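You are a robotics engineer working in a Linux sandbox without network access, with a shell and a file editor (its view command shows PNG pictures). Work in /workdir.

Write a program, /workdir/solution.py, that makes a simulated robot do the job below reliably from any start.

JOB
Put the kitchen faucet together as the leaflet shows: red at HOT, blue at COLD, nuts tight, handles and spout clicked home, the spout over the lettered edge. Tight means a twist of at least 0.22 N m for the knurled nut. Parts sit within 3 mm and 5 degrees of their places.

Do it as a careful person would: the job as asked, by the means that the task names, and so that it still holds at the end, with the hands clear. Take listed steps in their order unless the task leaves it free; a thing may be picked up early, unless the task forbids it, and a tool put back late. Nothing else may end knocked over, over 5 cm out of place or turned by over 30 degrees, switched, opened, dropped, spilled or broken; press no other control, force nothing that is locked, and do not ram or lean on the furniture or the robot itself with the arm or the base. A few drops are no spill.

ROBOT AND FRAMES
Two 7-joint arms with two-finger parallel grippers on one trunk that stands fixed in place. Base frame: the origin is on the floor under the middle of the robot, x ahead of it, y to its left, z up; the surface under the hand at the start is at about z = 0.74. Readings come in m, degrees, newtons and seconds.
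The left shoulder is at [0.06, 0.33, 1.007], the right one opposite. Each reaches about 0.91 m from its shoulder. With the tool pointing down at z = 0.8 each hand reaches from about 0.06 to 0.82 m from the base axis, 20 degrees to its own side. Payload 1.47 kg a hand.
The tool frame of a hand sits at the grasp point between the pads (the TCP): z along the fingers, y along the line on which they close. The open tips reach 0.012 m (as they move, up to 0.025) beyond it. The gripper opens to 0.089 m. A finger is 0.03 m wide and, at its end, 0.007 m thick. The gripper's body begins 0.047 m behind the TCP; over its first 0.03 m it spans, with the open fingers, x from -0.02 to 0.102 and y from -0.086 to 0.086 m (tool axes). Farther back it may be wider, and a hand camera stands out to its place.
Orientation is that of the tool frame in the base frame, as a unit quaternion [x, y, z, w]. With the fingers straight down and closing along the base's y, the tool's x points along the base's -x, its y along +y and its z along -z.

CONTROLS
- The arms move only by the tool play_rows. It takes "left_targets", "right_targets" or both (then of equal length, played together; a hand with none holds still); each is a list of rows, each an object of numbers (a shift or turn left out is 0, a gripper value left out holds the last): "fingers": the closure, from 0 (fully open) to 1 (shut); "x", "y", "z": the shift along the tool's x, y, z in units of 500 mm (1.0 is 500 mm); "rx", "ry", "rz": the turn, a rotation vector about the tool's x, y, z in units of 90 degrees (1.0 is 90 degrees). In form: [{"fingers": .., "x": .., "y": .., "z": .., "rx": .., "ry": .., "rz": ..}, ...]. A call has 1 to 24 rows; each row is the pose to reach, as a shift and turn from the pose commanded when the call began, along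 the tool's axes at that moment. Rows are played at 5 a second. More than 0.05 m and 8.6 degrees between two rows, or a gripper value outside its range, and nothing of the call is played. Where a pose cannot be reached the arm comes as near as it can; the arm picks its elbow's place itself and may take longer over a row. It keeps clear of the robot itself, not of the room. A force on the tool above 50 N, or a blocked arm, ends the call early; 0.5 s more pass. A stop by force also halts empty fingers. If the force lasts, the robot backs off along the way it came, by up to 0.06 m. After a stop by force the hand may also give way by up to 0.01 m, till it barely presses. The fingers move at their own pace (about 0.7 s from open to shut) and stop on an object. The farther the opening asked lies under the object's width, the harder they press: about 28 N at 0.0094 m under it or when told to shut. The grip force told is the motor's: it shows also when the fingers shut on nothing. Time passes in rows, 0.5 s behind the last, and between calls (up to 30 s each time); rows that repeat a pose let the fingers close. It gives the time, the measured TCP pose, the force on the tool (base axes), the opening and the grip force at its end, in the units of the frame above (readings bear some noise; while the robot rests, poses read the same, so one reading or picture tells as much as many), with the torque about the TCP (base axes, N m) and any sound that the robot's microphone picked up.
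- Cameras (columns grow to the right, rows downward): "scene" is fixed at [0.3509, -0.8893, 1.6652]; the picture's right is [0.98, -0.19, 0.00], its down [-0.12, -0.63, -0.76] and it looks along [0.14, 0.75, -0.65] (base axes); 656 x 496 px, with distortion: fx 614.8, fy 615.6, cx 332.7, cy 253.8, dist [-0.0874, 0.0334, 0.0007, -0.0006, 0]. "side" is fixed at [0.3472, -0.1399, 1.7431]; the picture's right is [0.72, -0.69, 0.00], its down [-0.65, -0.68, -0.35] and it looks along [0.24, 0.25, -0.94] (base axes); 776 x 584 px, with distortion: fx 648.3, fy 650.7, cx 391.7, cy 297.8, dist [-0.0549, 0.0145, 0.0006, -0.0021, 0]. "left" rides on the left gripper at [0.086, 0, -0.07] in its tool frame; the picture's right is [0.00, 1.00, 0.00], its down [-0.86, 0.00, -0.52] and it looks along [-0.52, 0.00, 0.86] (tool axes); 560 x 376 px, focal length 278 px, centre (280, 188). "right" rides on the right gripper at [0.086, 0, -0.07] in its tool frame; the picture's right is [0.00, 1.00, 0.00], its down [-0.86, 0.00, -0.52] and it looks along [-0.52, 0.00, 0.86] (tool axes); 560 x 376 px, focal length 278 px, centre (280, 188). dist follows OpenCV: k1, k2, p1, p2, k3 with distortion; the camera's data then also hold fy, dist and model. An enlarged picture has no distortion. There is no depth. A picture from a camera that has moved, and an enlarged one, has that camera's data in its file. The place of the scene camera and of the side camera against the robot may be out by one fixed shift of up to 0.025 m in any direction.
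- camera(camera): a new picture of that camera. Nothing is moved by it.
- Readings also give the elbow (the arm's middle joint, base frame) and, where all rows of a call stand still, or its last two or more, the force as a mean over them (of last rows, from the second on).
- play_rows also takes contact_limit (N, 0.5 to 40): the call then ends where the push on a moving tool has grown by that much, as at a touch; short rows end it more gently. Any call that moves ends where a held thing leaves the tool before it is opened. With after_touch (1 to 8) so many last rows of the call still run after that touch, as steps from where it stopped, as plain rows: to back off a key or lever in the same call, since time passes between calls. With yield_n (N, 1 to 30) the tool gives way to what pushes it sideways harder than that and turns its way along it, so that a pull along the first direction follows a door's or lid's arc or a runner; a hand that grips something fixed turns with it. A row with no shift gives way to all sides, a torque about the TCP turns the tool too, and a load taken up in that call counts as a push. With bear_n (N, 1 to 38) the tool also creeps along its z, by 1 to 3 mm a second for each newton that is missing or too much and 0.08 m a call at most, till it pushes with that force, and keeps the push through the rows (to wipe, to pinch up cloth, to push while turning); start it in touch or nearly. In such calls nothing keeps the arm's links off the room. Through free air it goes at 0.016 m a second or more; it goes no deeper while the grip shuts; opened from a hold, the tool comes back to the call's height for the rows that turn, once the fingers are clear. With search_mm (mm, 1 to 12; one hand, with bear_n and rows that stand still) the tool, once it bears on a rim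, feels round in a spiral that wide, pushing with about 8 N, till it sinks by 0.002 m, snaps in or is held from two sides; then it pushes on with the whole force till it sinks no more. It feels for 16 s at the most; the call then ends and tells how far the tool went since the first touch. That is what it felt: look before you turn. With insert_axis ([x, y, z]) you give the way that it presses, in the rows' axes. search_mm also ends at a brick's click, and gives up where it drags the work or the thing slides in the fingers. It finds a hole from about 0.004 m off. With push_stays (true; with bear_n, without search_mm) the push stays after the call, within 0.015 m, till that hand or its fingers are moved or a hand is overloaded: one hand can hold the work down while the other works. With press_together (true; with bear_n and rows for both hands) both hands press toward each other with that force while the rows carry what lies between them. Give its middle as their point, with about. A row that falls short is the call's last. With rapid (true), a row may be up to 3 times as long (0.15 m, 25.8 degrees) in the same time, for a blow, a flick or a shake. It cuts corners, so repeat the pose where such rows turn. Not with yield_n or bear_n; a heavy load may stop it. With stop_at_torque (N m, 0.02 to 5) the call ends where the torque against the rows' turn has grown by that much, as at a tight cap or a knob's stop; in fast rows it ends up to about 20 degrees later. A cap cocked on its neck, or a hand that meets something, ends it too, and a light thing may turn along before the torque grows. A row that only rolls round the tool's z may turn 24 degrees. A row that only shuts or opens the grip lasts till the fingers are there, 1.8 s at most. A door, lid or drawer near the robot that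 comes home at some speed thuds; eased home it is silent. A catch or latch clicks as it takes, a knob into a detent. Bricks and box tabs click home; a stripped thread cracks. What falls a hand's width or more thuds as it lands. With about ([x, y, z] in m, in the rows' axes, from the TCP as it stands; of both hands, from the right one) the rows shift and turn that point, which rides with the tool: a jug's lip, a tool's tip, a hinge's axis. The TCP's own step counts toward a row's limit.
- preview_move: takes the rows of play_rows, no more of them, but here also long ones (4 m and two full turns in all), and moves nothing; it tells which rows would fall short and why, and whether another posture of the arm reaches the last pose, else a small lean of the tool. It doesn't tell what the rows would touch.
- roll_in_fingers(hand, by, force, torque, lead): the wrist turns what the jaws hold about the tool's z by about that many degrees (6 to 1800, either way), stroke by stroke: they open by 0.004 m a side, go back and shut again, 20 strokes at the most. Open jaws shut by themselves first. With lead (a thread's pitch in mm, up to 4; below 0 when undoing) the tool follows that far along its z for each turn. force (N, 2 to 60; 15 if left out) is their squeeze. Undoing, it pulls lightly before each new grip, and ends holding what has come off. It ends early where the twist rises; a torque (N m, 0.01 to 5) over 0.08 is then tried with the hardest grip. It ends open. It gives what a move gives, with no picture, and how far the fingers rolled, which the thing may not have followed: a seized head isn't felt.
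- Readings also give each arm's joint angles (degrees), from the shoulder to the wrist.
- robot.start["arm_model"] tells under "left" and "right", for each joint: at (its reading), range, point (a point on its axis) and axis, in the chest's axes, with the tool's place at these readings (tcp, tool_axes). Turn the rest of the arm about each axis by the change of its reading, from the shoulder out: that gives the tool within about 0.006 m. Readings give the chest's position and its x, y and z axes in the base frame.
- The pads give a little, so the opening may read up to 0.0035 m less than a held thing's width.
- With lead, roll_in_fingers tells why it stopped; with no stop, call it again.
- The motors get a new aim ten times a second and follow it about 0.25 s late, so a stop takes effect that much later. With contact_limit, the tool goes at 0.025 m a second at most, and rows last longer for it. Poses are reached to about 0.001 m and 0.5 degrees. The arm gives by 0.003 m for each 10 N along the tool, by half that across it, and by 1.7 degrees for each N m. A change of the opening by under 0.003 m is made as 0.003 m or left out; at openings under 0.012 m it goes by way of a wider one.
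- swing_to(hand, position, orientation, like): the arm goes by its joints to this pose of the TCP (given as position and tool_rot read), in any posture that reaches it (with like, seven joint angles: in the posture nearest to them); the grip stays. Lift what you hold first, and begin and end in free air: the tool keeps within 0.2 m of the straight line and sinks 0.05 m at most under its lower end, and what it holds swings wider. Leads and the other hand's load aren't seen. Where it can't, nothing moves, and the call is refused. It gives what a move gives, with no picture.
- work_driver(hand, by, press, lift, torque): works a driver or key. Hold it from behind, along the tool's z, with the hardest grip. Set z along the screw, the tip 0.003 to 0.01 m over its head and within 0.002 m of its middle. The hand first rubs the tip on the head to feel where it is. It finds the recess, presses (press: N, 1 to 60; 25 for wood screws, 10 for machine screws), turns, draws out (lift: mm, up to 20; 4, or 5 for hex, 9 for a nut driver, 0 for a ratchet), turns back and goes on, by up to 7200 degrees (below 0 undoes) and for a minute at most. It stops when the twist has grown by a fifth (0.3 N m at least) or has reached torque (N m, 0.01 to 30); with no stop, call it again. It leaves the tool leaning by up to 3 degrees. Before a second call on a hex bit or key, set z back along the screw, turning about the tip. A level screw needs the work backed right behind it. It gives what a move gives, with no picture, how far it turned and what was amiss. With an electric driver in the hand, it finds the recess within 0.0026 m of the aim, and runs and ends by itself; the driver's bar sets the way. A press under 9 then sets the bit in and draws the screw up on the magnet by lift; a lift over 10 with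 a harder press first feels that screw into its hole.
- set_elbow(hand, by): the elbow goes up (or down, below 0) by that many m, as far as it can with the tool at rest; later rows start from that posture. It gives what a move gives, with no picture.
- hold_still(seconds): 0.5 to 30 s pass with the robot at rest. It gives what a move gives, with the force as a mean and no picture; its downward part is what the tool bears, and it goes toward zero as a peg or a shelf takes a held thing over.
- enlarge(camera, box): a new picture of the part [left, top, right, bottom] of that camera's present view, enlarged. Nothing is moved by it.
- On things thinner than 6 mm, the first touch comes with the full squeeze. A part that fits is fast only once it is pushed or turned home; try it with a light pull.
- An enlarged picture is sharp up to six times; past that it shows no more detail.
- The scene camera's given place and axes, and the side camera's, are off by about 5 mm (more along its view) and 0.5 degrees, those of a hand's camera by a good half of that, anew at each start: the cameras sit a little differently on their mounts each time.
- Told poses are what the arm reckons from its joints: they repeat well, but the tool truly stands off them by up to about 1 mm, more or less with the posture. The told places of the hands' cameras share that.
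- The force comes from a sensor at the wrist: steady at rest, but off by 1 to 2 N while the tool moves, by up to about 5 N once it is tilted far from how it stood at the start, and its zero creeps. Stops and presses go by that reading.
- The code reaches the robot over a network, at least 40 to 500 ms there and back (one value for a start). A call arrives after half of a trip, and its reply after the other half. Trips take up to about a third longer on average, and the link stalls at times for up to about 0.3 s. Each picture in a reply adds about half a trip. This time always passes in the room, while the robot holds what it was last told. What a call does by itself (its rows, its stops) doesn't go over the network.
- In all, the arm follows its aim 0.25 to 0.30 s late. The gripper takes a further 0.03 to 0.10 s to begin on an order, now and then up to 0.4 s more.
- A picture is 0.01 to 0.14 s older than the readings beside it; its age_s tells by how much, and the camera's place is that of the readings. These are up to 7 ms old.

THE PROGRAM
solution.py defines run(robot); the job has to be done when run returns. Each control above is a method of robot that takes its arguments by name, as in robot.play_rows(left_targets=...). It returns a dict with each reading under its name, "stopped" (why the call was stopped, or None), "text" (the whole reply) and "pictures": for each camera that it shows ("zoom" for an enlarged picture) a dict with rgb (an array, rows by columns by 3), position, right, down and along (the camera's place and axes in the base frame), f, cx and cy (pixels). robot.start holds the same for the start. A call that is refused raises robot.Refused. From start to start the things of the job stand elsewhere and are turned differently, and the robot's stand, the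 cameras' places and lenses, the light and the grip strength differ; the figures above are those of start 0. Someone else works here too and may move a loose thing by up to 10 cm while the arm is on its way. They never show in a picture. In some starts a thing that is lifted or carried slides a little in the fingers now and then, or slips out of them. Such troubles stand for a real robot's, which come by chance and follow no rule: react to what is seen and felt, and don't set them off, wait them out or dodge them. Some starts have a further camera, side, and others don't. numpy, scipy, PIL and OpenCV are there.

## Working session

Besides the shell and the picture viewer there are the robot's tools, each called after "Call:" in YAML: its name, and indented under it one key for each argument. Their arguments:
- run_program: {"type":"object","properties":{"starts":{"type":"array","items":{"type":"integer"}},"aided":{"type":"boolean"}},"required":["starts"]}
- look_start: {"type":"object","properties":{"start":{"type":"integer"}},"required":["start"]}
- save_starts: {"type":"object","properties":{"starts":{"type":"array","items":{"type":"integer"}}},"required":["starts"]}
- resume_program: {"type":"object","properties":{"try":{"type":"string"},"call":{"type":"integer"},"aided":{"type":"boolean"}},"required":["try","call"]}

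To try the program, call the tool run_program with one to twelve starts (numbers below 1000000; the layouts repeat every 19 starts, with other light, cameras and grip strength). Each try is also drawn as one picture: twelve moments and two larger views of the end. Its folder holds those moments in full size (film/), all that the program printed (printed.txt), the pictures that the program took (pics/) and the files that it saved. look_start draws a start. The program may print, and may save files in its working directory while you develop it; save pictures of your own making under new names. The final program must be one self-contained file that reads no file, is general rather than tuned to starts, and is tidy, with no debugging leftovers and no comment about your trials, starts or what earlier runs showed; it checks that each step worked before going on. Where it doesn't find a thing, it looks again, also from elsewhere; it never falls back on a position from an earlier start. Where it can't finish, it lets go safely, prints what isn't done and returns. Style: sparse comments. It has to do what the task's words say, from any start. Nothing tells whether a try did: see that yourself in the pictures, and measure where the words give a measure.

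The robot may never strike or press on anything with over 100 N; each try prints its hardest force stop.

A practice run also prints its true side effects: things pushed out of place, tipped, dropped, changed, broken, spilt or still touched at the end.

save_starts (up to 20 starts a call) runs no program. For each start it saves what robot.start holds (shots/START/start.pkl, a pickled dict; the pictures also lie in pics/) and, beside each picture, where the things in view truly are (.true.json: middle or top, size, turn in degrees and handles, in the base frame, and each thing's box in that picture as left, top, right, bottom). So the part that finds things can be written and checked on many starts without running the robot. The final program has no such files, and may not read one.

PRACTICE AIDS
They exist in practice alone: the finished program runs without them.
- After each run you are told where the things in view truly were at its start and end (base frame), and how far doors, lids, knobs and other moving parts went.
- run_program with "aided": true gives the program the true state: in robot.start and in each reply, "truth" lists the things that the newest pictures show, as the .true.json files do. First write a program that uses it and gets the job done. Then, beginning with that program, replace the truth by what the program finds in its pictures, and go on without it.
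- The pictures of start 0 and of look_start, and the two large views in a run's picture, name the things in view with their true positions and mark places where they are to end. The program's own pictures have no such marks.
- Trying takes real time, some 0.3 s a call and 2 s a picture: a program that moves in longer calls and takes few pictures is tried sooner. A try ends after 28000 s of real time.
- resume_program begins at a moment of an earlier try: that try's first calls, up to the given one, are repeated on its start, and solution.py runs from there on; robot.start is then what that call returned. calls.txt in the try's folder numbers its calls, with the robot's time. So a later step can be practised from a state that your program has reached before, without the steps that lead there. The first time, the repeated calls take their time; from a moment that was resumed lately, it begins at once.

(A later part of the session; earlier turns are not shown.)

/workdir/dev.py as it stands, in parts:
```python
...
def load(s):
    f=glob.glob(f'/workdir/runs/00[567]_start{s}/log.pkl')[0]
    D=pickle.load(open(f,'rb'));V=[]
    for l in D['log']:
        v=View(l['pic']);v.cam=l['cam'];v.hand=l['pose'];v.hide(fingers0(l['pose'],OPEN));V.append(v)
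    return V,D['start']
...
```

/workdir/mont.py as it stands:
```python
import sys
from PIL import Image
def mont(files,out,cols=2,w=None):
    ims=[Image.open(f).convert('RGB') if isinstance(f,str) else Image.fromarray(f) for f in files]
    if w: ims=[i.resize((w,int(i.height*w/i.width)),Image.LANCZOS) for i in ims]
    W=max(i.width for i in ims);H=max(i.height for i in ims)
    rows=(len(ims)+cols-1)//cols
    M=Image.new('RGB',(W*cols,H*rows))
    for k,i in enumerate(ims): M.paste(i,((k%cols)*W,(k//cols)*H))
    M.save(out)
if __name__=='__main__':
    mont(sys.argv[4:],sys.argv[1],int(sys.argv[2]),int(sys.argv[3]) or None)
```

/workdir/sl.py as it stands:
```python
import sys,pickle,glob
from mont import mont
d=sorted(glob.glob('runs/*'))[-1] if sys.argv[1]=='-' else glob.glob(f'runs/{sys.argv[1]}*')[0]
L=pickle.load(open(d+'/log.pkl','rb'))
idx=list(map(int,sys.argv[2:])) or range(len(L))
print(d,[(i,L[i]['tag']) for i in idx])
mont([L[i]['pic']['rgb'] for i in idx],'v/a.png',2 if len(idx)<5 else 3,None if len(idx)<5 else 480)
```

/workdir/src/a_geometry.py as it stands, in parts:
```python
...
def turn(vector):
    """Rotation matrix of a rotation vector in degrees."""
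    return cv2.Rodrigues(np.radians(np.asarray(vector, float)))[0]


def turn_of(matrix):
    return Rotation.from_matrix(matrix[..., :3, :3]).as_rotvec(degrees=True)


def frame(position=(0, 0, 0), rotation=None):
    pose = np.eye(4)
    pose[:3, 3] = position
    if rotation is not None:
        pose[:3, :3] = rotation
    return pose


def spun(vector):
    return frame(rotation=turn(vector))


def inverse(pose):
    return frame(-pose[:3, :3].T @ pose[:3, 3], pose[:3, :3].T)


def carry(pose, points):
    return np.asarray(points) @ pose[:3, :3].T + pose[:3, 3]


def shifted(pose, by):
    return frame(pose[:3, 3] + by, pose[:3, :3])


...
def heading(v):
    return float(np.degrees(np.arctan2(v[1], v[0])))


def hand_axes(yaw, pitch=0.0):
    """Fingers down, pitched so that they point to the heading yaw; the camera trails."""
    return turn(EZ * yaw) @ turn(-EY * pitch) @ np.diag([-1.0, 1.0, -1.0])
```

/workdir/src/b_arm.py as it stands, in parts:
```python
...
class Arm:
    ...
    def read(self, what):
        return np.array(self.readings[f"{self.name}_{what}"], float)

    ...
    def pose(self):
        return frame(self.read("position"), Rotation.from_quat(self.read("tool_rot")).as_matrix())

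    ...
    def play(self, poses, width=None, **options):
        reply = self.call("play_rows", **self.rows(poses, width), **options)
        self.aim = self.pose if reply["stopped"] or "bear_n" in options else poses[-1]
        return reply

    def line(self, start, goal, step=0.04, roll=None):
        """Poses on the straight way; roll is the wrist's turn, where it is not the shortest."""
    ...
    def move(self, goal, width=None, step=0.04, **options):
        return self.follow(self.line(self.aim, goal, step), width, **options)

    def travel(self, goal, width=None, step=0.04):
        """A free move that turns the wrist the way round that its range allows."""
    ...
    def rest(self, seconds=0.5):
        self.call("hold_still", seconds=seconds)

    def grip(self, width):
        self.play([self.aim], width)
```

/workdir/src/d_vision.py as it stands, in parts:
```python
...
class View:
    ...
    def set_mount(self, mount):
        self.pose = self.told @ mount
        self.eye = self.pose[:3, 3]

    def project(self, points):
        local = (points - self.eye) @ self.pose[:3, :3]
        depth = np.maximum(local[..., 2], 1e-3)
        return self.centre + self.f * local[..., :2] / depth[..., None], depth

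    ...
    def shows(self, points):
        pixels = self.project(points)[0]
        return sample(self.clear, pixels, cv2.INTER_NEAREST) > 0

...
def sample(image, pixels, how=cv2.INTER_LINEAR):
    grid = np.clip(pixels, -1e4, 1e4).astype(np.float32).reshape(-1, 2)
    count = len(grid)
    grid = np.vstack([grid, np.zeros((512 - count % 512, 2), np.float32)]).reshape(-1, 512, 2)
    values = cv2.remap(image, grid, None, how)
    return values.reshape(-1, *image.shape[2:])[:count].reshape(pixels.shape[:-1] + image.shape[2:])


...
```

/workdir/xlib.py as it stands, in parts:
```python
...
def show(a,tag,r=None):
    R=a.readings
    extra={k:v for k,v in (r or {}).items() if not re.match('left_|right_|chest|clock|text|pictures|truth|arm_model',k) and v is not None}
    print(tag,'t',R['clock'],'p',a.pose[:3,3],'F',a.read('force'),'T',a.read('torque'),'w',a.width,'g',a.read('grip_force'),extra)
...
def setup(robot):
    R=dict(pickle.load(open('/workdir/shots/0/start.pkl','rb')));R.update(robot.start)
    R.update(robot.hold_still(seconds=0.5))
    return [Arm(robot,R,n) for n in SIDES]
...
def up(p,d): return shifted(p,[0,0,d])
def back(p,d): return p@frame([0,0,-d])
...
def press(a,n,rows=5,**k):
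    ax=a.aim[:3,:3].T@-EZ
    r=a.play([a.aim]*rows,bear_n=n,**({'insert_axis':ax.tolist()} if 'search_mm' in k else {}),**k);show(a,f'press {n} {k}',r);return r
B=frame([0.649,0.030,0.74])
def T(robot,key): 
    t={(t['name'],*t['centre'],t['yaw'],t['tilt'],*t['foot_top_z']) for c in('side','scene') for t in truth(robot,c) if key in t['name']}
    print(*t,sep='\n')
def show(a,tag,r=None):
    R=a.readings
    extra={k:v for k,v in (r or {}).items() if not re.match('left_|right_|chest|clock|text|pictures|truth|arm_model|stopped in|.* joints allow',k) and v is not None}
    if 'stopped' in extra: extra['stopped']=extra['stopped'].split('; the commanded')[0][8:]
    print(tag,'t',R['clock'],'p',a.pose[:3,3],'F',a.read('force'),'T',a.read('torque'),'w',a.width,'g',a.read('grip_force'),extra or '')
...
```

Call:
resume_program:
  try: "017_start0"
  call: 138
  aided: true

```text
start 0: the program ran to its end; ended at 448 s after 110 calls; force stops 1, the hardest at 84 N; side effects: none; picture: runs/018_start0/film.png
truly, at the start (base frame, m): deck plate middle [0.537, 0.049, 0.748], turned -94.0 degrees; hot cartridge middle [0.535, 0.218, 0.768], turned -162.0 degrees; cold cartridge middle [0.782, 0.248, 0.768], turned -164.0 degrees; spout collar middle [0.415, 0.086, 0.752], turned 124.0 degrees; knurled nut middle [0.481, 0.282, 0.75], turned -178.0 degrees; red capped handle middle [0.448, -0.128, 0.757], turned -95.0 degrees; knurled nut middle [0.439, 0.205, 0.75], turned -66.0 degrees; blue capped handle middle [0.506, -0.202, 0.757], turned 180.0 degrees; faucet spout middle [0.579, -0.085, 0.779], turned 58.0 degrees
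truly, at the end (base frame, m): deck plate middle [0.65, 0.03, 0.798], turned -90.0 degrees; hot cartridge middle [0.65, 0.132, 0.83], turned -163.0 degrees; cold cartridge middle [0.782, 0.248, 0.768], turned -164.0 degrees; spout collar middle [0.65, 0.029, 0.818], turned 117.0 degrees; knurled nut middle [0.65, 0.132, 0.827], turned 179.0 degrees; red capped handle middle [0.455, 0.256, 0.757], turned -122.0 degrees; knurled nut middle [0.439, 0.205, 0.75], turned -66.0 degrees; blue capped handle middle [0.506, -0.202, 0.757], turned 180.0 degrees; faucet spout middle [0.698, -0.243, 0.837], turned -4.0 degrees; folded blue t-shirt middle [0.612, -0.45, 0.769], turned -89.0 degrees; folded blue t-shirt middle [0.607, -0.448, 0.749], turned -91.0 degrees
 []
  z 0.8571 F [ 0.6 -1.8 17.2]   []
  z 0.8551 F [-2.8  0.3 19.3]   []
  z 0.851 F [-1.3  0.9 17.3]   []
  z 0.8509 F [-7.2  3.  23. ]   []
  z 0.8433 F [-0.7  0.1 14.7]   []
relaxed t 359.2 p [0.6491 0.1314 0.8432] F [-0.4 -3.4 -2.2] T [-0.39 -0.54 -0.07] w 0.0405 g 27.8 
('red capped handle', 0.65, 0.132, 0.857, -91.0, 0, 0.84, 0.874)
('red capped handle', 0.65, 0.132, 0.857, -91.0, 0, 0.84, 0.874)
cap t 371.0 p [0.6494 0.1322 0.8833] F [-1.   0.2 -0.3] T [-0.03 -0.16 -0.01] w 0.0435 g 28.1 {'stopped': 'in row 1 (left hand): the force on the tool changed by as much as was asked'}
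  z 0.8833 F [-2.2  0.8  4.3]   []
  z 0.8833 F [-4.5  2.   8.7]   []
  z 0.8833 F [-3.8  2.2 12.2]   []
  z 0.8833 F [-3.5  2.4 15.8]   []
  z 0.8831 F [-3.7  1.9 19.3]   []
  z 0.8821 F [-3.6  2.2 22.2]   []
  z 0.8767 F [ 3.3 -1.6 16.1]   []
  z 0.875 F [ 5.5 -3.2 16.5]   []
  z 0.8727 F [ 7.  -5.3 16.7]   []
  z 0.8692 F [ 5.1 -5.3 16.3]   []
  z 0.8654 F [ 3.5 -4.8 16.1]   []
  z 0.8624 F [ 2.8 -4.2 16.1]   []
  z 0.8586 F [ 1.3 -2.4 16.5]   []
  z 0.8549 F [-3.3 -0.3 17.1]   []
  z 0.8547 F [-7.8  3.2 23.2]   []
  z 0.8546 F [-10.    5.   26.5]   []
relaxed t 398.2 p [0.6493 0.1322 0.8545] F [-0.8 -0.6 -0.2] T [ 0.01 -0.17  0.02] w 0.0435 g 26.6 
('red capped handle', 0.65, 0.132, 0.857, -91.0, 0, 0.84, 0.874)
collar down t 410.0 p [0.4106 0.0864 0.7699] F [-0.8 -0.1  0. ] T [ 0.01 -0.12  0.  ] w 0.0624 g 0.1 {'stops so far': '1, the hardest at 84 N'}
collar grip t 413.3 p [0.4103 0.0863 0.7689] F [-0.9  0.2 -0.1] T [-0.01 -0.13 -0.01] w 0.0408 g 27.7 
lift t 416.2 p [0.4123 0.0859 0.8893] F [-0.9 -0.3 -0.9] T [ 0.05 -0.14 -0.01] w 0.0408 g 27.7 
('spout collar', 0.646, 0.03, 0.844, 124.0, 0, 0.832, 0.856)
collar down t 425.2 p [0.642  0.0297 0.8586] F [-0.8 -0.3 -0.7] T [ 0.05 -0.12 -0.01] w 0.0408 g 27.6 {'stopped': 'in row 1 (left hand): the force on the tool changed by as much as was asked', 'stops so far': '1, the hardest at 84 N'}
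('spout collar', 0.646, 0.029, 0.842, 124.0, 2, 0.829, 0.855)
('spout collar', 0.646, 0.029, 0.842, 124.0, 2, 0.829, 0.854)
  z 0.8564 F [ 1.8 -0.4  3. ]   []
  z 0.8553 F [4.5 0.1 4.8]   []
  z 0.8529 F [3.6 0.7 4.8]   []
  z 0.849 F [5.  0.1 3.3]   []
  z 0.8483 F [3.6 0.8 6.3]   []
  z 0.8483 F [ 0.7  3.7 12.1]   []
relaxed t 438.0 p [0.6437 0.0302 0.8482] F [ 1.6 -1.4  1. ] T [-0.03 -0.14 -0.03] w 0.0408 g 27.0 
('spout collar', 0.647, 0.03, 0.832, 125.0, 16, 0.812, 0.851)
('spout collar', 0.65, 0.029, 0.818, 117.0, 0, 0.806, 0.829)
```

```bash
cd /workdir && cat $(ls -d runs/* | tail -1)/printed.txt | head -32; python sl.py -
```

```text
handle down t 313.1 p [ 0.447  -0.1272  0.778 ] F [-0.9  0.1 -0.1] T [-0.01 -0.14  0.01] w 0.0665 g 0.0 
handle grip t 316.6 p [ 0.4469 -0.1274  0.7782] F [-0.6  0.5  0. ] T [-0.04 -0.07  0.  ] w 0.0435 g 27.9 
lift t 319.7 p [ 0.4467 -0.1271  0.9078] F [-0.6 -0.2 -1.2] T [ 0.03 -0.07 -0.01] w 0.0435 g 27.3 
('red capped handle', 0.447, -0.127, 0.887, -96.0, 0, 0.87, 0.904)
('red capped handle', 0.649, 0.133, 0.883, -91.0, 0, 0.866, 0.9)
handle down t 330.3 p [0.6483 0.132  0.8792] F [-0.7 -0.4  0. ] T [ 0.07 -0.1   0.  ] w 0.0435 g 28.0 {'stopped': 'in row 1 (left hand): the force on the tool changed by as much as was asked'}
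('red capped handle', 0.649, 0.133, 0.858, -91.0, 0, 0.841, 0.875)
  z 0.8791 F [-1.7 -0.4  5.2]   []
  z 0.8791 F [-2.1 -0.2  9. ]   []
  z 0.8791 F [-2.  -0.2 12.6]   []
  z 0.879 F [-1.9  0.6 14.8]   []
  z 0.8769 F [-0.5  0.6 16.8]   ['heard: snap']
  z 0.8768 F [-0.6  0.7 20.9]   []
  z 0.8738 F [ 2.6 -1.6 18.7]   []
  z 0.8712 F [ 4.7 -2.8 17.8]   []
  z 0.8677 F [ 4.7 -2.7 17.7]   []
  z 0.8648 F [ 4.2 -2.4 17.3]   []
  z 0.8615 F [ 2.6 -2.8 17.3]   []
  z 0.8571 F [ 0.6 -1.8 17.2]   []
  z 0.8551 F [-2.8  0.3 19.3]   []
  z 0.851 F [-1.3  0.9 17.3]   []
  z 0.8509 F [-7.2  3.  23. ]   []
  z 0.8433 F [-0.7  0.1 14.7]   []
relaxed t 359.2 p [0.6491 0.1314 0.8432] F [-0.4 -3.4 -2.2] T [-0.39 -0.54 -0.07] w 0.0405 g 27.8 
('red capped handle', 0.65, 0.132, 0.857, -91.0, 0, 0.84, 0.874)
('red capped handle', 0.65, 0.132, 0.857, -91.0, 0, 0.84, 0.874)
cap t 371.0 p [0.6494 0.1322 0.8833] F [-1.   0.2 -0.3] T [-0.03 -0.16 -0.01] w 0.0435 g 28.1 {'stopped': 'in row 1 (left hand): the force on the tool changed by as much as was asked'}
  z 0.8833 F [-2.2  0.8  4.3]   []
  z 0.8833 F [-4.5  2.   8.7]   []
  z 0.8833 F [-3.8  2.2 12.2]   []
  z 0.8833 F [-3.5  2.4 15.8]   []
  z 0.8831 F [-3.7  1.9 19.3]   []
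runs/018_start0 [(0, 'handle pre'), (1, 'handle over'), (2, 'handle down'), (3, 'collar pre'), (4, 'collar over'), (5, 'collar')]
```

```bash
cd /workdir && wc -l runs/018_start0/calls.txt; cat >> xlib.py <<'E'
def exact(a,g):
    for k in range(3):
        a.rest();d=gap(a.pose,g)
        if d[0]<0.0005 and d[1]<0.3: break
        a.move(a.aim@inverse(a.pose)@g)
def push(a,zero,limit,step=0.003,floor=0,n=40):
    ref=a.pose
    for k in range(n):
        F=a.read('force')-zero
        ref=shifted(ref,[F[0]*0.0001,F[1]*0.0001,0])
        e=ref[:3,3]-a.pose[:3,3];rot=turn_of(ref[:3,:3]@a.pose[:3,:3].T)
        aim=frame(a.aim[:3,3]+[e[0]*0.8,e[1]*0.8,-step],turn(rot*0.8)@a.aim[:3,:3])
        r=a.play([aim]*3);print('  z',a.pose[2,3],'F',a.read('force')-zero,a.read('torque'),r['stopped'] or '',r.get('heard',''))
        if r['stopped'] or a.read('force')[2]-zero[2]>limit or a.pose[2,3]<floor: break
    a.move(a.pose,step=0.01);a.rest();show(a,'relaxed')
E
cat > exp.py <<'E'
def run(robot):
    L,R=setup(robot)
    P=frame([0.698,-0.1943,0.74],turn(EZ*86))
    A=hand_axes(10,60);g=frame(carry(P,[0,0,0.085])-A[:,2]*0.014,A)
    R.travel(up(back(g,0.08),0.05),0.04);R.move(back(g,0.06));exact(R,back(g,0.06));R.move(R.aim@frame([0,0,0.06]),contact_limit=6);R.grip(0);R.rest();show(R,'grip')
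    H=inverse(R.pose)@P
    r=R.move(up(R.aim,0.04),contact_limit=10);show(R,'out',r);R.move(up(R.aim,0.09));R.rest();T(robot,'faucet spout')
    goal=B@frame([0.0005,0,0.063],turn(EZ*90))@inverse(H)
    R.travel(up(goal,0.06));exact(R,up(goal,0.035));T(robot,'faucet spout');zero=R.read('force')
    r=R.move(up(R.aim,-0.04),contact_limit=4);R.rest();show(R,'touch',r);T(robot,'faucet spout')
    r=press(R,8,search_mm=5);T(robot,'faucet spout')
    R.rest();R.aim=R.pose
    push(R,zero,35,floor=goal[2,3]-0.006,n=25);T(robot,'faucet spout')
    for k in range(3):
        c=frame(B[:3,3]);r=R.move(c@spun(EZ*10)@inverse(c)@R.aim,stop_at_torque=1.0);R.rest();show(R,'swivel',r);T(robot,'faucet spout')
E
```

```text
248 runs/018_start0/calls.txt
```

Call:
resume_program:
  try: "018_start0"
  call: 248
  aided: true

```text
start 0: the program crashed; ended at 449 s after 1 calls; force stops 1, the hardest at 84 N; side effects: none; picture: runs/019_start0/film.png
truly, at the start (base frame, m): deck plate middle [0.537, 0.049, 0.748], turned -94.0 degrees; hot cartridge middle [0.535, 0.218, 0.768], turned -162.0 degrees; cold cartridge middle [0.782, 0.248, 0.768], turned -164.0 degrees; spout collar middle [0.415, 0.086, 0.752], turned 124.0 degrees; knurled nut middle [0.481, 0.282, 0.75], turned -178.0 degrees; red capped handle middle [0.448, -0.128, 0.757], turned -95.0 degrees; knurled nut middle [0.439, 0.205, 0.75], turned -66.0 degrees; blue capped handle middle [0.506, -0.202, 0.757], turned 180.0 degrees; faucet spout middle [0.579, -0.085, 0.779], turned 58.0 degrees
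truly, at the end (base frame, m): deck plate middle [0.65, 0.03, 0.798], turned -90.0 degrees; hot cartridge middle [0.65, 0.132, 0.83], turned -163.0 degrees; cold cartridge middle [0.782, 0.248, 0.768], turned -164.0 degrees; spout collar middle [0.65, 0.029, 0.818], turned 117.0 degrees; knurled nut middle [0.65, 0.132, 0.827], turned 179.0 degrees; red capped handle middle [0.455, 0.256, 0.757], turned -122.0 degrees; knurled nut middle [0.439, 0.205, 0.75], turned -66.0 degrees; blue capped handle middle [0.506, -0.202, 0.757], turned 180.0 degrees; faucet spout middle [0.698, -0.243, 0.837], turned -4.0 degrees; folded blue t-shirt middle [0.612, -0.45, 0.769], turned -89.0 degrees; folded blue t-shirt middle [0.607, -0.448, 0.749], turned -91.0 degrees
Traceback (most recent call last):
  File "/workdir/exp.py", line 5, in run
    R.travel(up(back(g,0.08),0.05),0.04);R.move(back(g,0.06));exact(R,back(g,0.06));R.move(R.aim@frame([0,0,0.06]),contact_limit=6);R.grip(0);R.rest();show(R,'grip')
    ~~~~~~~~^^^^^^^^^^^^^^^^^^^^^^^^^^^^
  File "/workdir/src/b_arm.py", line 122, in travel
    raise Trouble(f"the {self.name} hand cannot reach a pose")
<run_path>.Trouble: the right hand cannot reach a pose
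```

```bash
cd /workdir && cat $(ls -d runs/* | tail -1)/printed.txt | head -24
```

```text
Traceback (most recent call last):
  File "/workdir/exp.py", line 5, in run
    R.travel(up(back(g,0.08),0.05),0.04);R.move(back(g,0.06));exact(R,back(g,0.06));R.move(R.aim@frame([0,0,0.06]),contact_limit=6);R.grip(0);R.rest();show(R,'grip')
    ~~~~~~~~^^^^^^^^^^^^^^^^^^^^^^^^^^^^
  File "/workdir/src/b_arm.py", line 122, in travel
    raise Trouble(f"the {self.name} hand cannot reach a pose")
<run_path>.Trouble: the right hand cannot reach a pose
```

```bash
cd /workdir && sed -i 's/hand_axes(10,60)/hand_axes(190,-60)/' exp.py
```

```text
(no output)
```

Call:
resume_program:
  try: "018_start0"
  call: 248
  aided: true

```text
start 0: the program ran to its end; ended at 527 s after 60 calls; force stops 0; side effects: fc spout is still touched; picture: runs/020_start0/film.png
truly, at the start (base frame, m): deck plate middle [0.537, 0.049, 0.748], turned -94.0 degrees; hot cartridge middle [0.535, 0.218, 0.768], turned -162.0 degrees; cold cartridge middle [0.782, 0.248, 0.768], turned -164.0 degrees; spout collar middle [0.415, 0.086, 0.752], turned 124.0 degrees; knurled nut middle [0.481, 0.282, 0.75], turned -178.0 degrees; red capped handle middle [0.448, -0.128, 0.757], turned -95.0 degrees; knurled nut middle [0.439, 0.205, 0.75], turned -66.0 degrees; blue capped handle middle [0.506, -0.202, 0.757], turned 180.0 degrees; faucet spout middle [0.579, -0.085, 0.779], turned 58.0 degrees
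truly, at the end (base frame, m): deck plate middle [0.65, 0.03, 0.798], turned -90.0 degrees; hot cartridge middle [0.65, 0.132, 0.83], turned -163.0 degrees; cold cartridge middle [0.782, 0.248, 0.768], turned -164.0 degrees; spout collar middle [0.65, 0.029, 0.818], turned 117.0 degrees; knurled nut middle [0.65, 0.132, 0.827], turned 179.0 degrees; red capped handle middle [0.455, 0.256, 0.757], turned -122.0 degrees; knurled nut middle [0.439, 0.205, 0.75], turned -66.0 degrees; blue capped handle middle [0.506, -0.202, 0.757], turned 180.0 degrees; faucet spout middle [0.651, -0.015, 0.9], turned 1.0 degrees; faucet leaflet middle [0.875, -0.029, 0.873], turned -80.0 degrees
grip t 467.1 p [ 0.6857 -0.1978  0.832 ] F [ 0.4 -3.7  0.3] T [ 0.02 -0.03  0.14] w 0.018 g 28.2 
out t 469.7 p [ 0.6854 -0.1958  0.872 ] F [ 0.  -1.1 -2. ] T [0.17 0.01 0.15] w 0.018 g 27.6 {'stops so far': '1, the hardest at 84 N'}
('faucet spout', 0.698, -0.238, 0.968, -3.0, 0, 0.87, 1.065)
('faucet spout', 0.653, -0.016, 0.936, 1.0, 1, 0.837, 1.034)
touch t 486.5 p [0.6377 0.0252 0.9209] F [ 0.  -1.2 -1.8] T [0.16 0.06 0.15] w 0.018 g 27.7 {'stopped': 'in row 1 (right hand): the force on the tool changed by as much as was asked', 'stops so far': '1, the hardest at 84 N'}
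('faucet spout', 0.653, -0.016, 0.927, 1.0, 1, 0.829, 1.025)
('faucet spout', 0.653, -0.016, 0.928, 1.0, 1, 0.829, 1.026)
press 8 {'search_mm': 5} t 492.1 p [0.6362 0.0253 0.8954] F [-0.3 -1.5  0.3] T [0.12 0.06 0.14] w 0.018 g 28.0 {'stopped': 'in row 5 (right hand): it sank and bears again, or is held from two sides', 'the right tool went since the first touch': [-0.0005, -0.0005, -0.0245], 'stops so far': '1, the hardest at 84 N'}
('faucet spout', 0.651, -0.015, 0.901, 1.0, 0, 0.803, 0.998)
  z 0.8953 F [-1.2 -1.4  7. ] [0.06 0.12 0.13]  
  z 0.8952 F [-2.5 -2.5 11. ] [0.01 0.13 0.12]  
  z 0.8951 F [-3.  -2.7 15. ] [0.03 0.11 0.12]  
  z 0.8951 F [-1.8 -2.2 18. ] [ 0.09 -0.12  0.15]  
  z 0.895 F [-2.4 -2.1 21.9] [ 0.08 -0.1   0.15]  
  z 0.895 F [-0.4 -0.8 24.6] [ 0.16 -0.33  0.13]  
  z 0.8949 F [-0.2 -0.6 28.2] [ 0.19 -0.37  0.14]  
  z 0.8939 F [ 0.2  0.1 30.1] [ 0.22 -0.46  0.22]  snap
  z 0.8931 F [ 2.3  1.7 32.5] [ 0.23 -0.47  0.17]  
  z 0.8898 F [ 2.2  1.4 32.5] [ 0.27 -0.46  0.2 ]  
  z 0.8867 F [ 2.8  2.8 32.4] [ 0.29 -0.46  0.2 ]  
relaxed t 514.5 p [0.6354 0.0251 0.8866] F [ 0.  -1.2  0.6] T [ 0.04 -0.01 -0.1 ] w 0.018 g 28.5 
('faucet spout', 0.651, -0.015, 0.9, 1.0, 0, 0.802, 0.997)
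swivel t 518.3 p [0.6368 0.0226 0.8867] F [ 0.8 -1.3  0.3] T [ 0.02 -0.02 -0.1 ] w 0.018 g 27.9 {'stops so far': '1, the hardest at 84 N'}
('faucet spout', 0.651, -0.015, 0.9, 1.0, 0, 0.802, 0.997)
swivel t 522.1 p [0.638  0.0202 0.8866] F [-0.4 -0.9  0.1] T [ 0.11  0.02 -0.15] w 0.018 g 27.5 {'stops so far': '1, the hardest at 84 N'}
('faucet spout', 0.651, -0.015, 0.9, 1.0, 0, 0.802, 0.997)
swivel t 526.0 p [0.6396 0.0183 0.8865] F [-1.1 -1.2  0.4] T [-0.06 -0.12 -0.05] w 0.018 g 27.7 {'stops so far': '1, the hardest at 84 N'}
('faucet spout', 0.651, -0.015, 0.9, 1.0, 0, 0.802, 0.997)
```

```bash
cd /workdir && cat $(ls -d runs/* | tail -1)/printed.txt | head -18
```

```text
grip t 467.1 p [ 0.6857 -0.1978  0.832 ] F [ 0.4 -3.7  0.3] T [ 0.02 -0.03  0.14] w 0.018 g 28.2 
out t 469.7 p [ 0.6854 -0.1958  0.872 ] F [ 0.  -1.1 -2. ] T [0.17 0.01 0.15] w 0.018 g 27.6 {'stops so far': '1, the hardest at 84 N'}
('faucet spout', 0.698, -0.238, 0.968, -3.0, 0, 0.87, 1.065)
('faucet spout', 0.653, -0.016, 0.936, 1.0, 1, 0.837, 1.034)
touch t 486.5 p [0.6377 0.0252 0.9209] F [ 0.  -1.2 -1.8] T [0.16 0.06 0.15] w 0.018 g 27.7 {'stopped': 'in row 1 (right hand): the force on the tool changed by as much as was asked', 'stops so far': '1, the hardest at 84 N'}
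('faucet spout', 0.653, -0.016, 0.927, 1.0, 1, 0.829, 1.025)
('faucet spout', 0.653, -0.016, 0.928, 1.0, 1, 0.829, 1.026)
press 8 {'search_mm': 5} t 492.1 p [0.6362 0.0253 0.8954] F [-0.3 -1.5  0.3] T [0.12 0.06 0.14] w 0.018 g 28.0 {'stopped': 'in row 5 (right hand): it sank and bears again, or is held from two sides', 'the right tool went since the first touch': [-0.0005, -0.0005, -0.0245], 'stops so far': '1, the hardest at 84 N'}
('faucet spout', 0.651, -0.015, 0.901, 1.0, 0, 0.803, 0.998)
  z 0.8953 F [-1.2 -1.4  7. ] [0.06 0.12 0.13]  
  z 0.8952 F [-2.5 -2.5 11. ] [0.01 0.13 0.12]  
  z 0.8951 F [-3.  -2.7 15. ] [0.03 0.11 0.12]  
  z 0.8951 F [-1.8 -2.2 18. ] [ 0.09 -0.12  0.15]  
  z 0.895 F [-2.4 -2.1 21.9] [ 0.08 -0.1   0.15]  
  z 0.895 F [-0.4 -0.8 24.6] [ 0.16 -0.33  0.13]  
  z 0.8949 F [-0.2 -0.6 28.2] [ 0.19 -0.37  0.14]  
  z 0.8939 F [ 0.2  0.1 30.1] [ 0.22 -0.46  0.22]  snap
  z 0.8931 F [ 2.3  1.7 32.5] [ 0.23 -0.47  0.17]  
```

```bash
cd /workdir && grep -n roll_in runs/017_start0/calls.txt; sed -n 268,284p runs/020_start0/calls.txt | tr '\n' ';'; cat > exp.py <<'E'
def run(robot):
    L,R=setup(robot)
    def stroke(angles):
        L.move(L.aim@spun(EZ*-150));L.grip(0);L.rest();out=[]
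        for a in angles:
            r=L.play(L.line(L.aim,L.aim@spun(EZ*a))+[L.aim@spun(EZ*a)]*2);out.append((round(heading(L.pose[:3,0]),1),float(L.read('torque')[2]),r.get('heard','')))
        print(out);L.move(L.pose);L.grip(0.055);T(robot,'nut')
    L.move(L.aim@spun(EZ*-20))
    stroke([75,75]);stroke([75,75]);stroke([10]*15);stroke([10]*15)
E
```

```text
132:132 248.3 s roll_in_fingers
135:135 296.0 s roll_in_fingers
268 478.5 s play_rows;269 479.9 s hold_still;270 481.0 s play_rows;271 482.4 s hold_still;272 482.8 s camera;273 483.3 s camera;274 485.2 s play_rows;275 486.5 s hold_still;276 486.9 s camera;277 487.4 s camera;278 492.1 s play_rows;279 492.5 s camera;280 493.1 s camera;281 494.6 s hold_still;282 496.1 s play_rows;283 497.7 s play_rows;284 499.2 s play_rows;
```

Call:
resume_program:
  try: "017_start0"
  call: 132
  aided: true

```text
start 0: the program ran to its end; ended at 367 s after 64 calls; force stops 0; side effects: none; picture: runs/021_start0/film.png
truly, at the start (base frame, m): deck plate middle [0.537, 0.049, 0.748], turned -94.0 degrees; hot cartridge middle [0.535, 0.218, 0.768], turned -162.0 degrees; cold cartridge middle [0.782, 0.248, 0.768], turned -164.0 degrees; spout collar middle [0.415, 0.086, 0.752], turned 124.0 degrees; knurled nut middle [0.481, 0.282, 0.75], turned -178.0 degrees; red capped handle middle [0.448, -0.128, 0.757], turned -95.0 degrees; knurled nut middle [0.439, 0.205, 0.75], turned -66.0 degrees; blue capped handle middle [0.506, -0.202, 0.757], turned 180.0 degrees; faucet spout middle [0.579, -0.085, 0.779], turned 58.0 degrees
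truly, at the end (base frame, m): deck plate middle [0.65, 0.03, 0.798], turned -90.0 degrees; hot cartridge middle [0.65, 0.132, 0.83], turned -164.0 degrees; cold cartridge middle [0.782, 0.248, 0.768], turned -164.0 degrees; spout collar middle [0.415, 0.086, 0.752], turned 124.0 degrees; knurled nut middle [0.65, 0.132, 0.827], turned 177.0 degrees; red capped handle middle [0.448, -0.128, 0.757], turned -95.0 degrees; knurled nut middle [0.439, 0.205, 0.75], turned -66.0 degrees; blue capped handle middle [0.506, -0.202, 0.757], turned 180.0 degrees; faucet spout middle [0.698, -0.243, 0.837], turned -4.0 degrees; faucet leaflet middle [0.875, -0.029, 0.873], turned -80.0 degrees; folded blue t-shirt middle [0.612, -0.45, 0.769], turned -89.0 degrees; folded blue t-shirt middle [0.607, -0.448, 0.749], turned -91.0 degrees
[(-85.1, -0.02, ''), (-160.2, -0.02, '')]
('knurled nut', 0.439, 0.205, 0.75, -66.0, 0, 0.74, 0.76)
('knurled nut', 0.65, 0.132, 0.828, 34.0, 0, 0.818, 0.837)
[(-85.2, 0.03, ''), (-160.2, 0.03, '')]
('knurled nut', 0.439, 0.205, 0.75, -66.0, 0, 0.74, 0.76)
('knurled nut', 0.65, 0.132, 0.827, -115.0, 0, 0.817, 0.837)
[(-20.0, 0.03, ''), (-30.1, -0.04, ''), (-40.4, -0.03, ''), (-50.1, -0.04, ''), (-60.1, -0.03, ''), (-69.6, 0.3, ''), (-79.4, 0.39, ''), (-89.8, 0.24, ''), (-100.2, 0.09, ''), (-109.1, 0.53, ''), (-119.8, 0.27, ''), (-129.9, 0.1, ''), (-139.5, 0.47, ''), (-149.7, 0.27, ''), (-160.1, 0.14, '')]
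('knurled nut', 0.439, 0.205, 0.75, -66.0, 0, 0.74, 0.76)
('knurled nut', 0.65, 0.132, 0.827, 179.0, 0, 0.817, 0.836)
[(-19.0, 0.64, ''), (-29.3, 0.41, ''), (-39.7, 0.19, ''), (-49.0, 0.57, ''), (-59.5, 0.31, ''), (-69.9, 0.2, ''), (-79.1, 0.55, ''), (-89.5, 0.31, ''), (-99.7, 0.17, ''), (-109.2, 0.5, ''), (-119.2, 0.35, ''), (-129.9, 0.15, ''), (-138.7, 0.52, ''), (-149.4, 0.39, ''), (-159.7, 0.16, '')]
('knurled nut', 0.65, 0.132, 0.827, 177.0, 0, 0.817, 0.836)
('knurled nut', 0.439, 0.205, 0.75, -66.0, 0, 0.74, 0.76)
```

```bash
cd /workdir && cat > t7.py <<'E'
from dev import *
M=pickle.load(open('mounts.pkl','rb'))
out={}
for s in range(19):
    V,st=load(s);T=st['truth']
    for v in V:
        v.set_mount(M[s,v.cam]);im=cv2.blur(v.rgb.astype(np.float32),(3,3))+6
        L=np.log(im);ch=L[...,[0,2]]-L[...,1:2]
        sm=ch[::8,::8].reshape(-1,2);g=sm[(abs(sm).max(1)<0.2)&(im[::8,::8,1].ravel()>50)];w=np.median(g,0)
        out.setdefault('cast',[]).append(w)
        for t in T:
            c=np.array(t['centre'])
            P={'hot cartridge':[('redc',-0.012),('stem',0.017)],'cold cartridge':[('bluec',-0.012),('stem',0.017)],'red capped handle':[('redh',0.017)],'blue capped handle':[('blueh',0.017)],'folded blue t-shirt':[('shirt',0.01)],'knurled nut':[('nut',0.005)]}.get(t['name'],[])
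            for k,dz in P:
                p=(c+[0,0,dz])[None]
                if v.shows(p)[0]: out.setdefault(k,[]).append(np.r_[sample(ch,v.project(p)[0])[0]-w,sample(im,v.project(p)[0])[0].max()])
for k,a in out.items(): print(k,len(a),*[np.percentile(np.array(a)[:,i],[5,20,50,80,95]).round(2) for i in range(len(a[0]))])
mont([f'shots/{s}/pics/000_scene.png' for s in range(0,19,3)][:6],'v/a.png',3,400)
E
python t7.py
```

```text
cast 152 [-0.04  0.    0.02  0.05  0.09] [-0.11 -0.09 -0.06 -0.03  0.  ]
redc 113 [0.02 0.8  1.03 1.11 1.17] [-0.61 -0.14 -0.09 -0.04 -0.01] [ 80.33  98.01 138.86 168.51 200.35]
stem 208 [0.16 0.2  0.25 0.35 0.53] [-0.89 -0.79 -0.7  -0.59 -0.38] [ 74.67  91.02 110.84 147.26 193.59]
redh 100 [0.48 0.69 0.98 1.05 1.09] [-0.09 -0.07 -0.05 -0.01  0.01] [151.17 179.44 199.38 222.69 253.28]
nut 223 [-0.05 -0.02  0.02  0.06  0.1 ] [-0.1  -0.04 -0.    0.04  0.07] [  8.07  10.03  19.85  64.8  162.8 ]
blueh 92 [-0.51 -0.49 -0.38 -0.17 -0.09] [0.24 0.35 0.54 0.59 0.61] [152.39 168.58 186.8  207.1  232.1 ]
bluec 114 [-0.53 -0.48 -0.43 -0.28  0.03] [-0.01  0.49  0.57  0.6   0.63] [ 61.76  84.88 117.7  150.68 176.45]
shirt 8 [-0.28 -0.26 -0.16 -0.04 -0.  ] [0.02 0.05 0.13 0.19 0.21] [174.28 188.52 211.52 244.35 257.24]
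```

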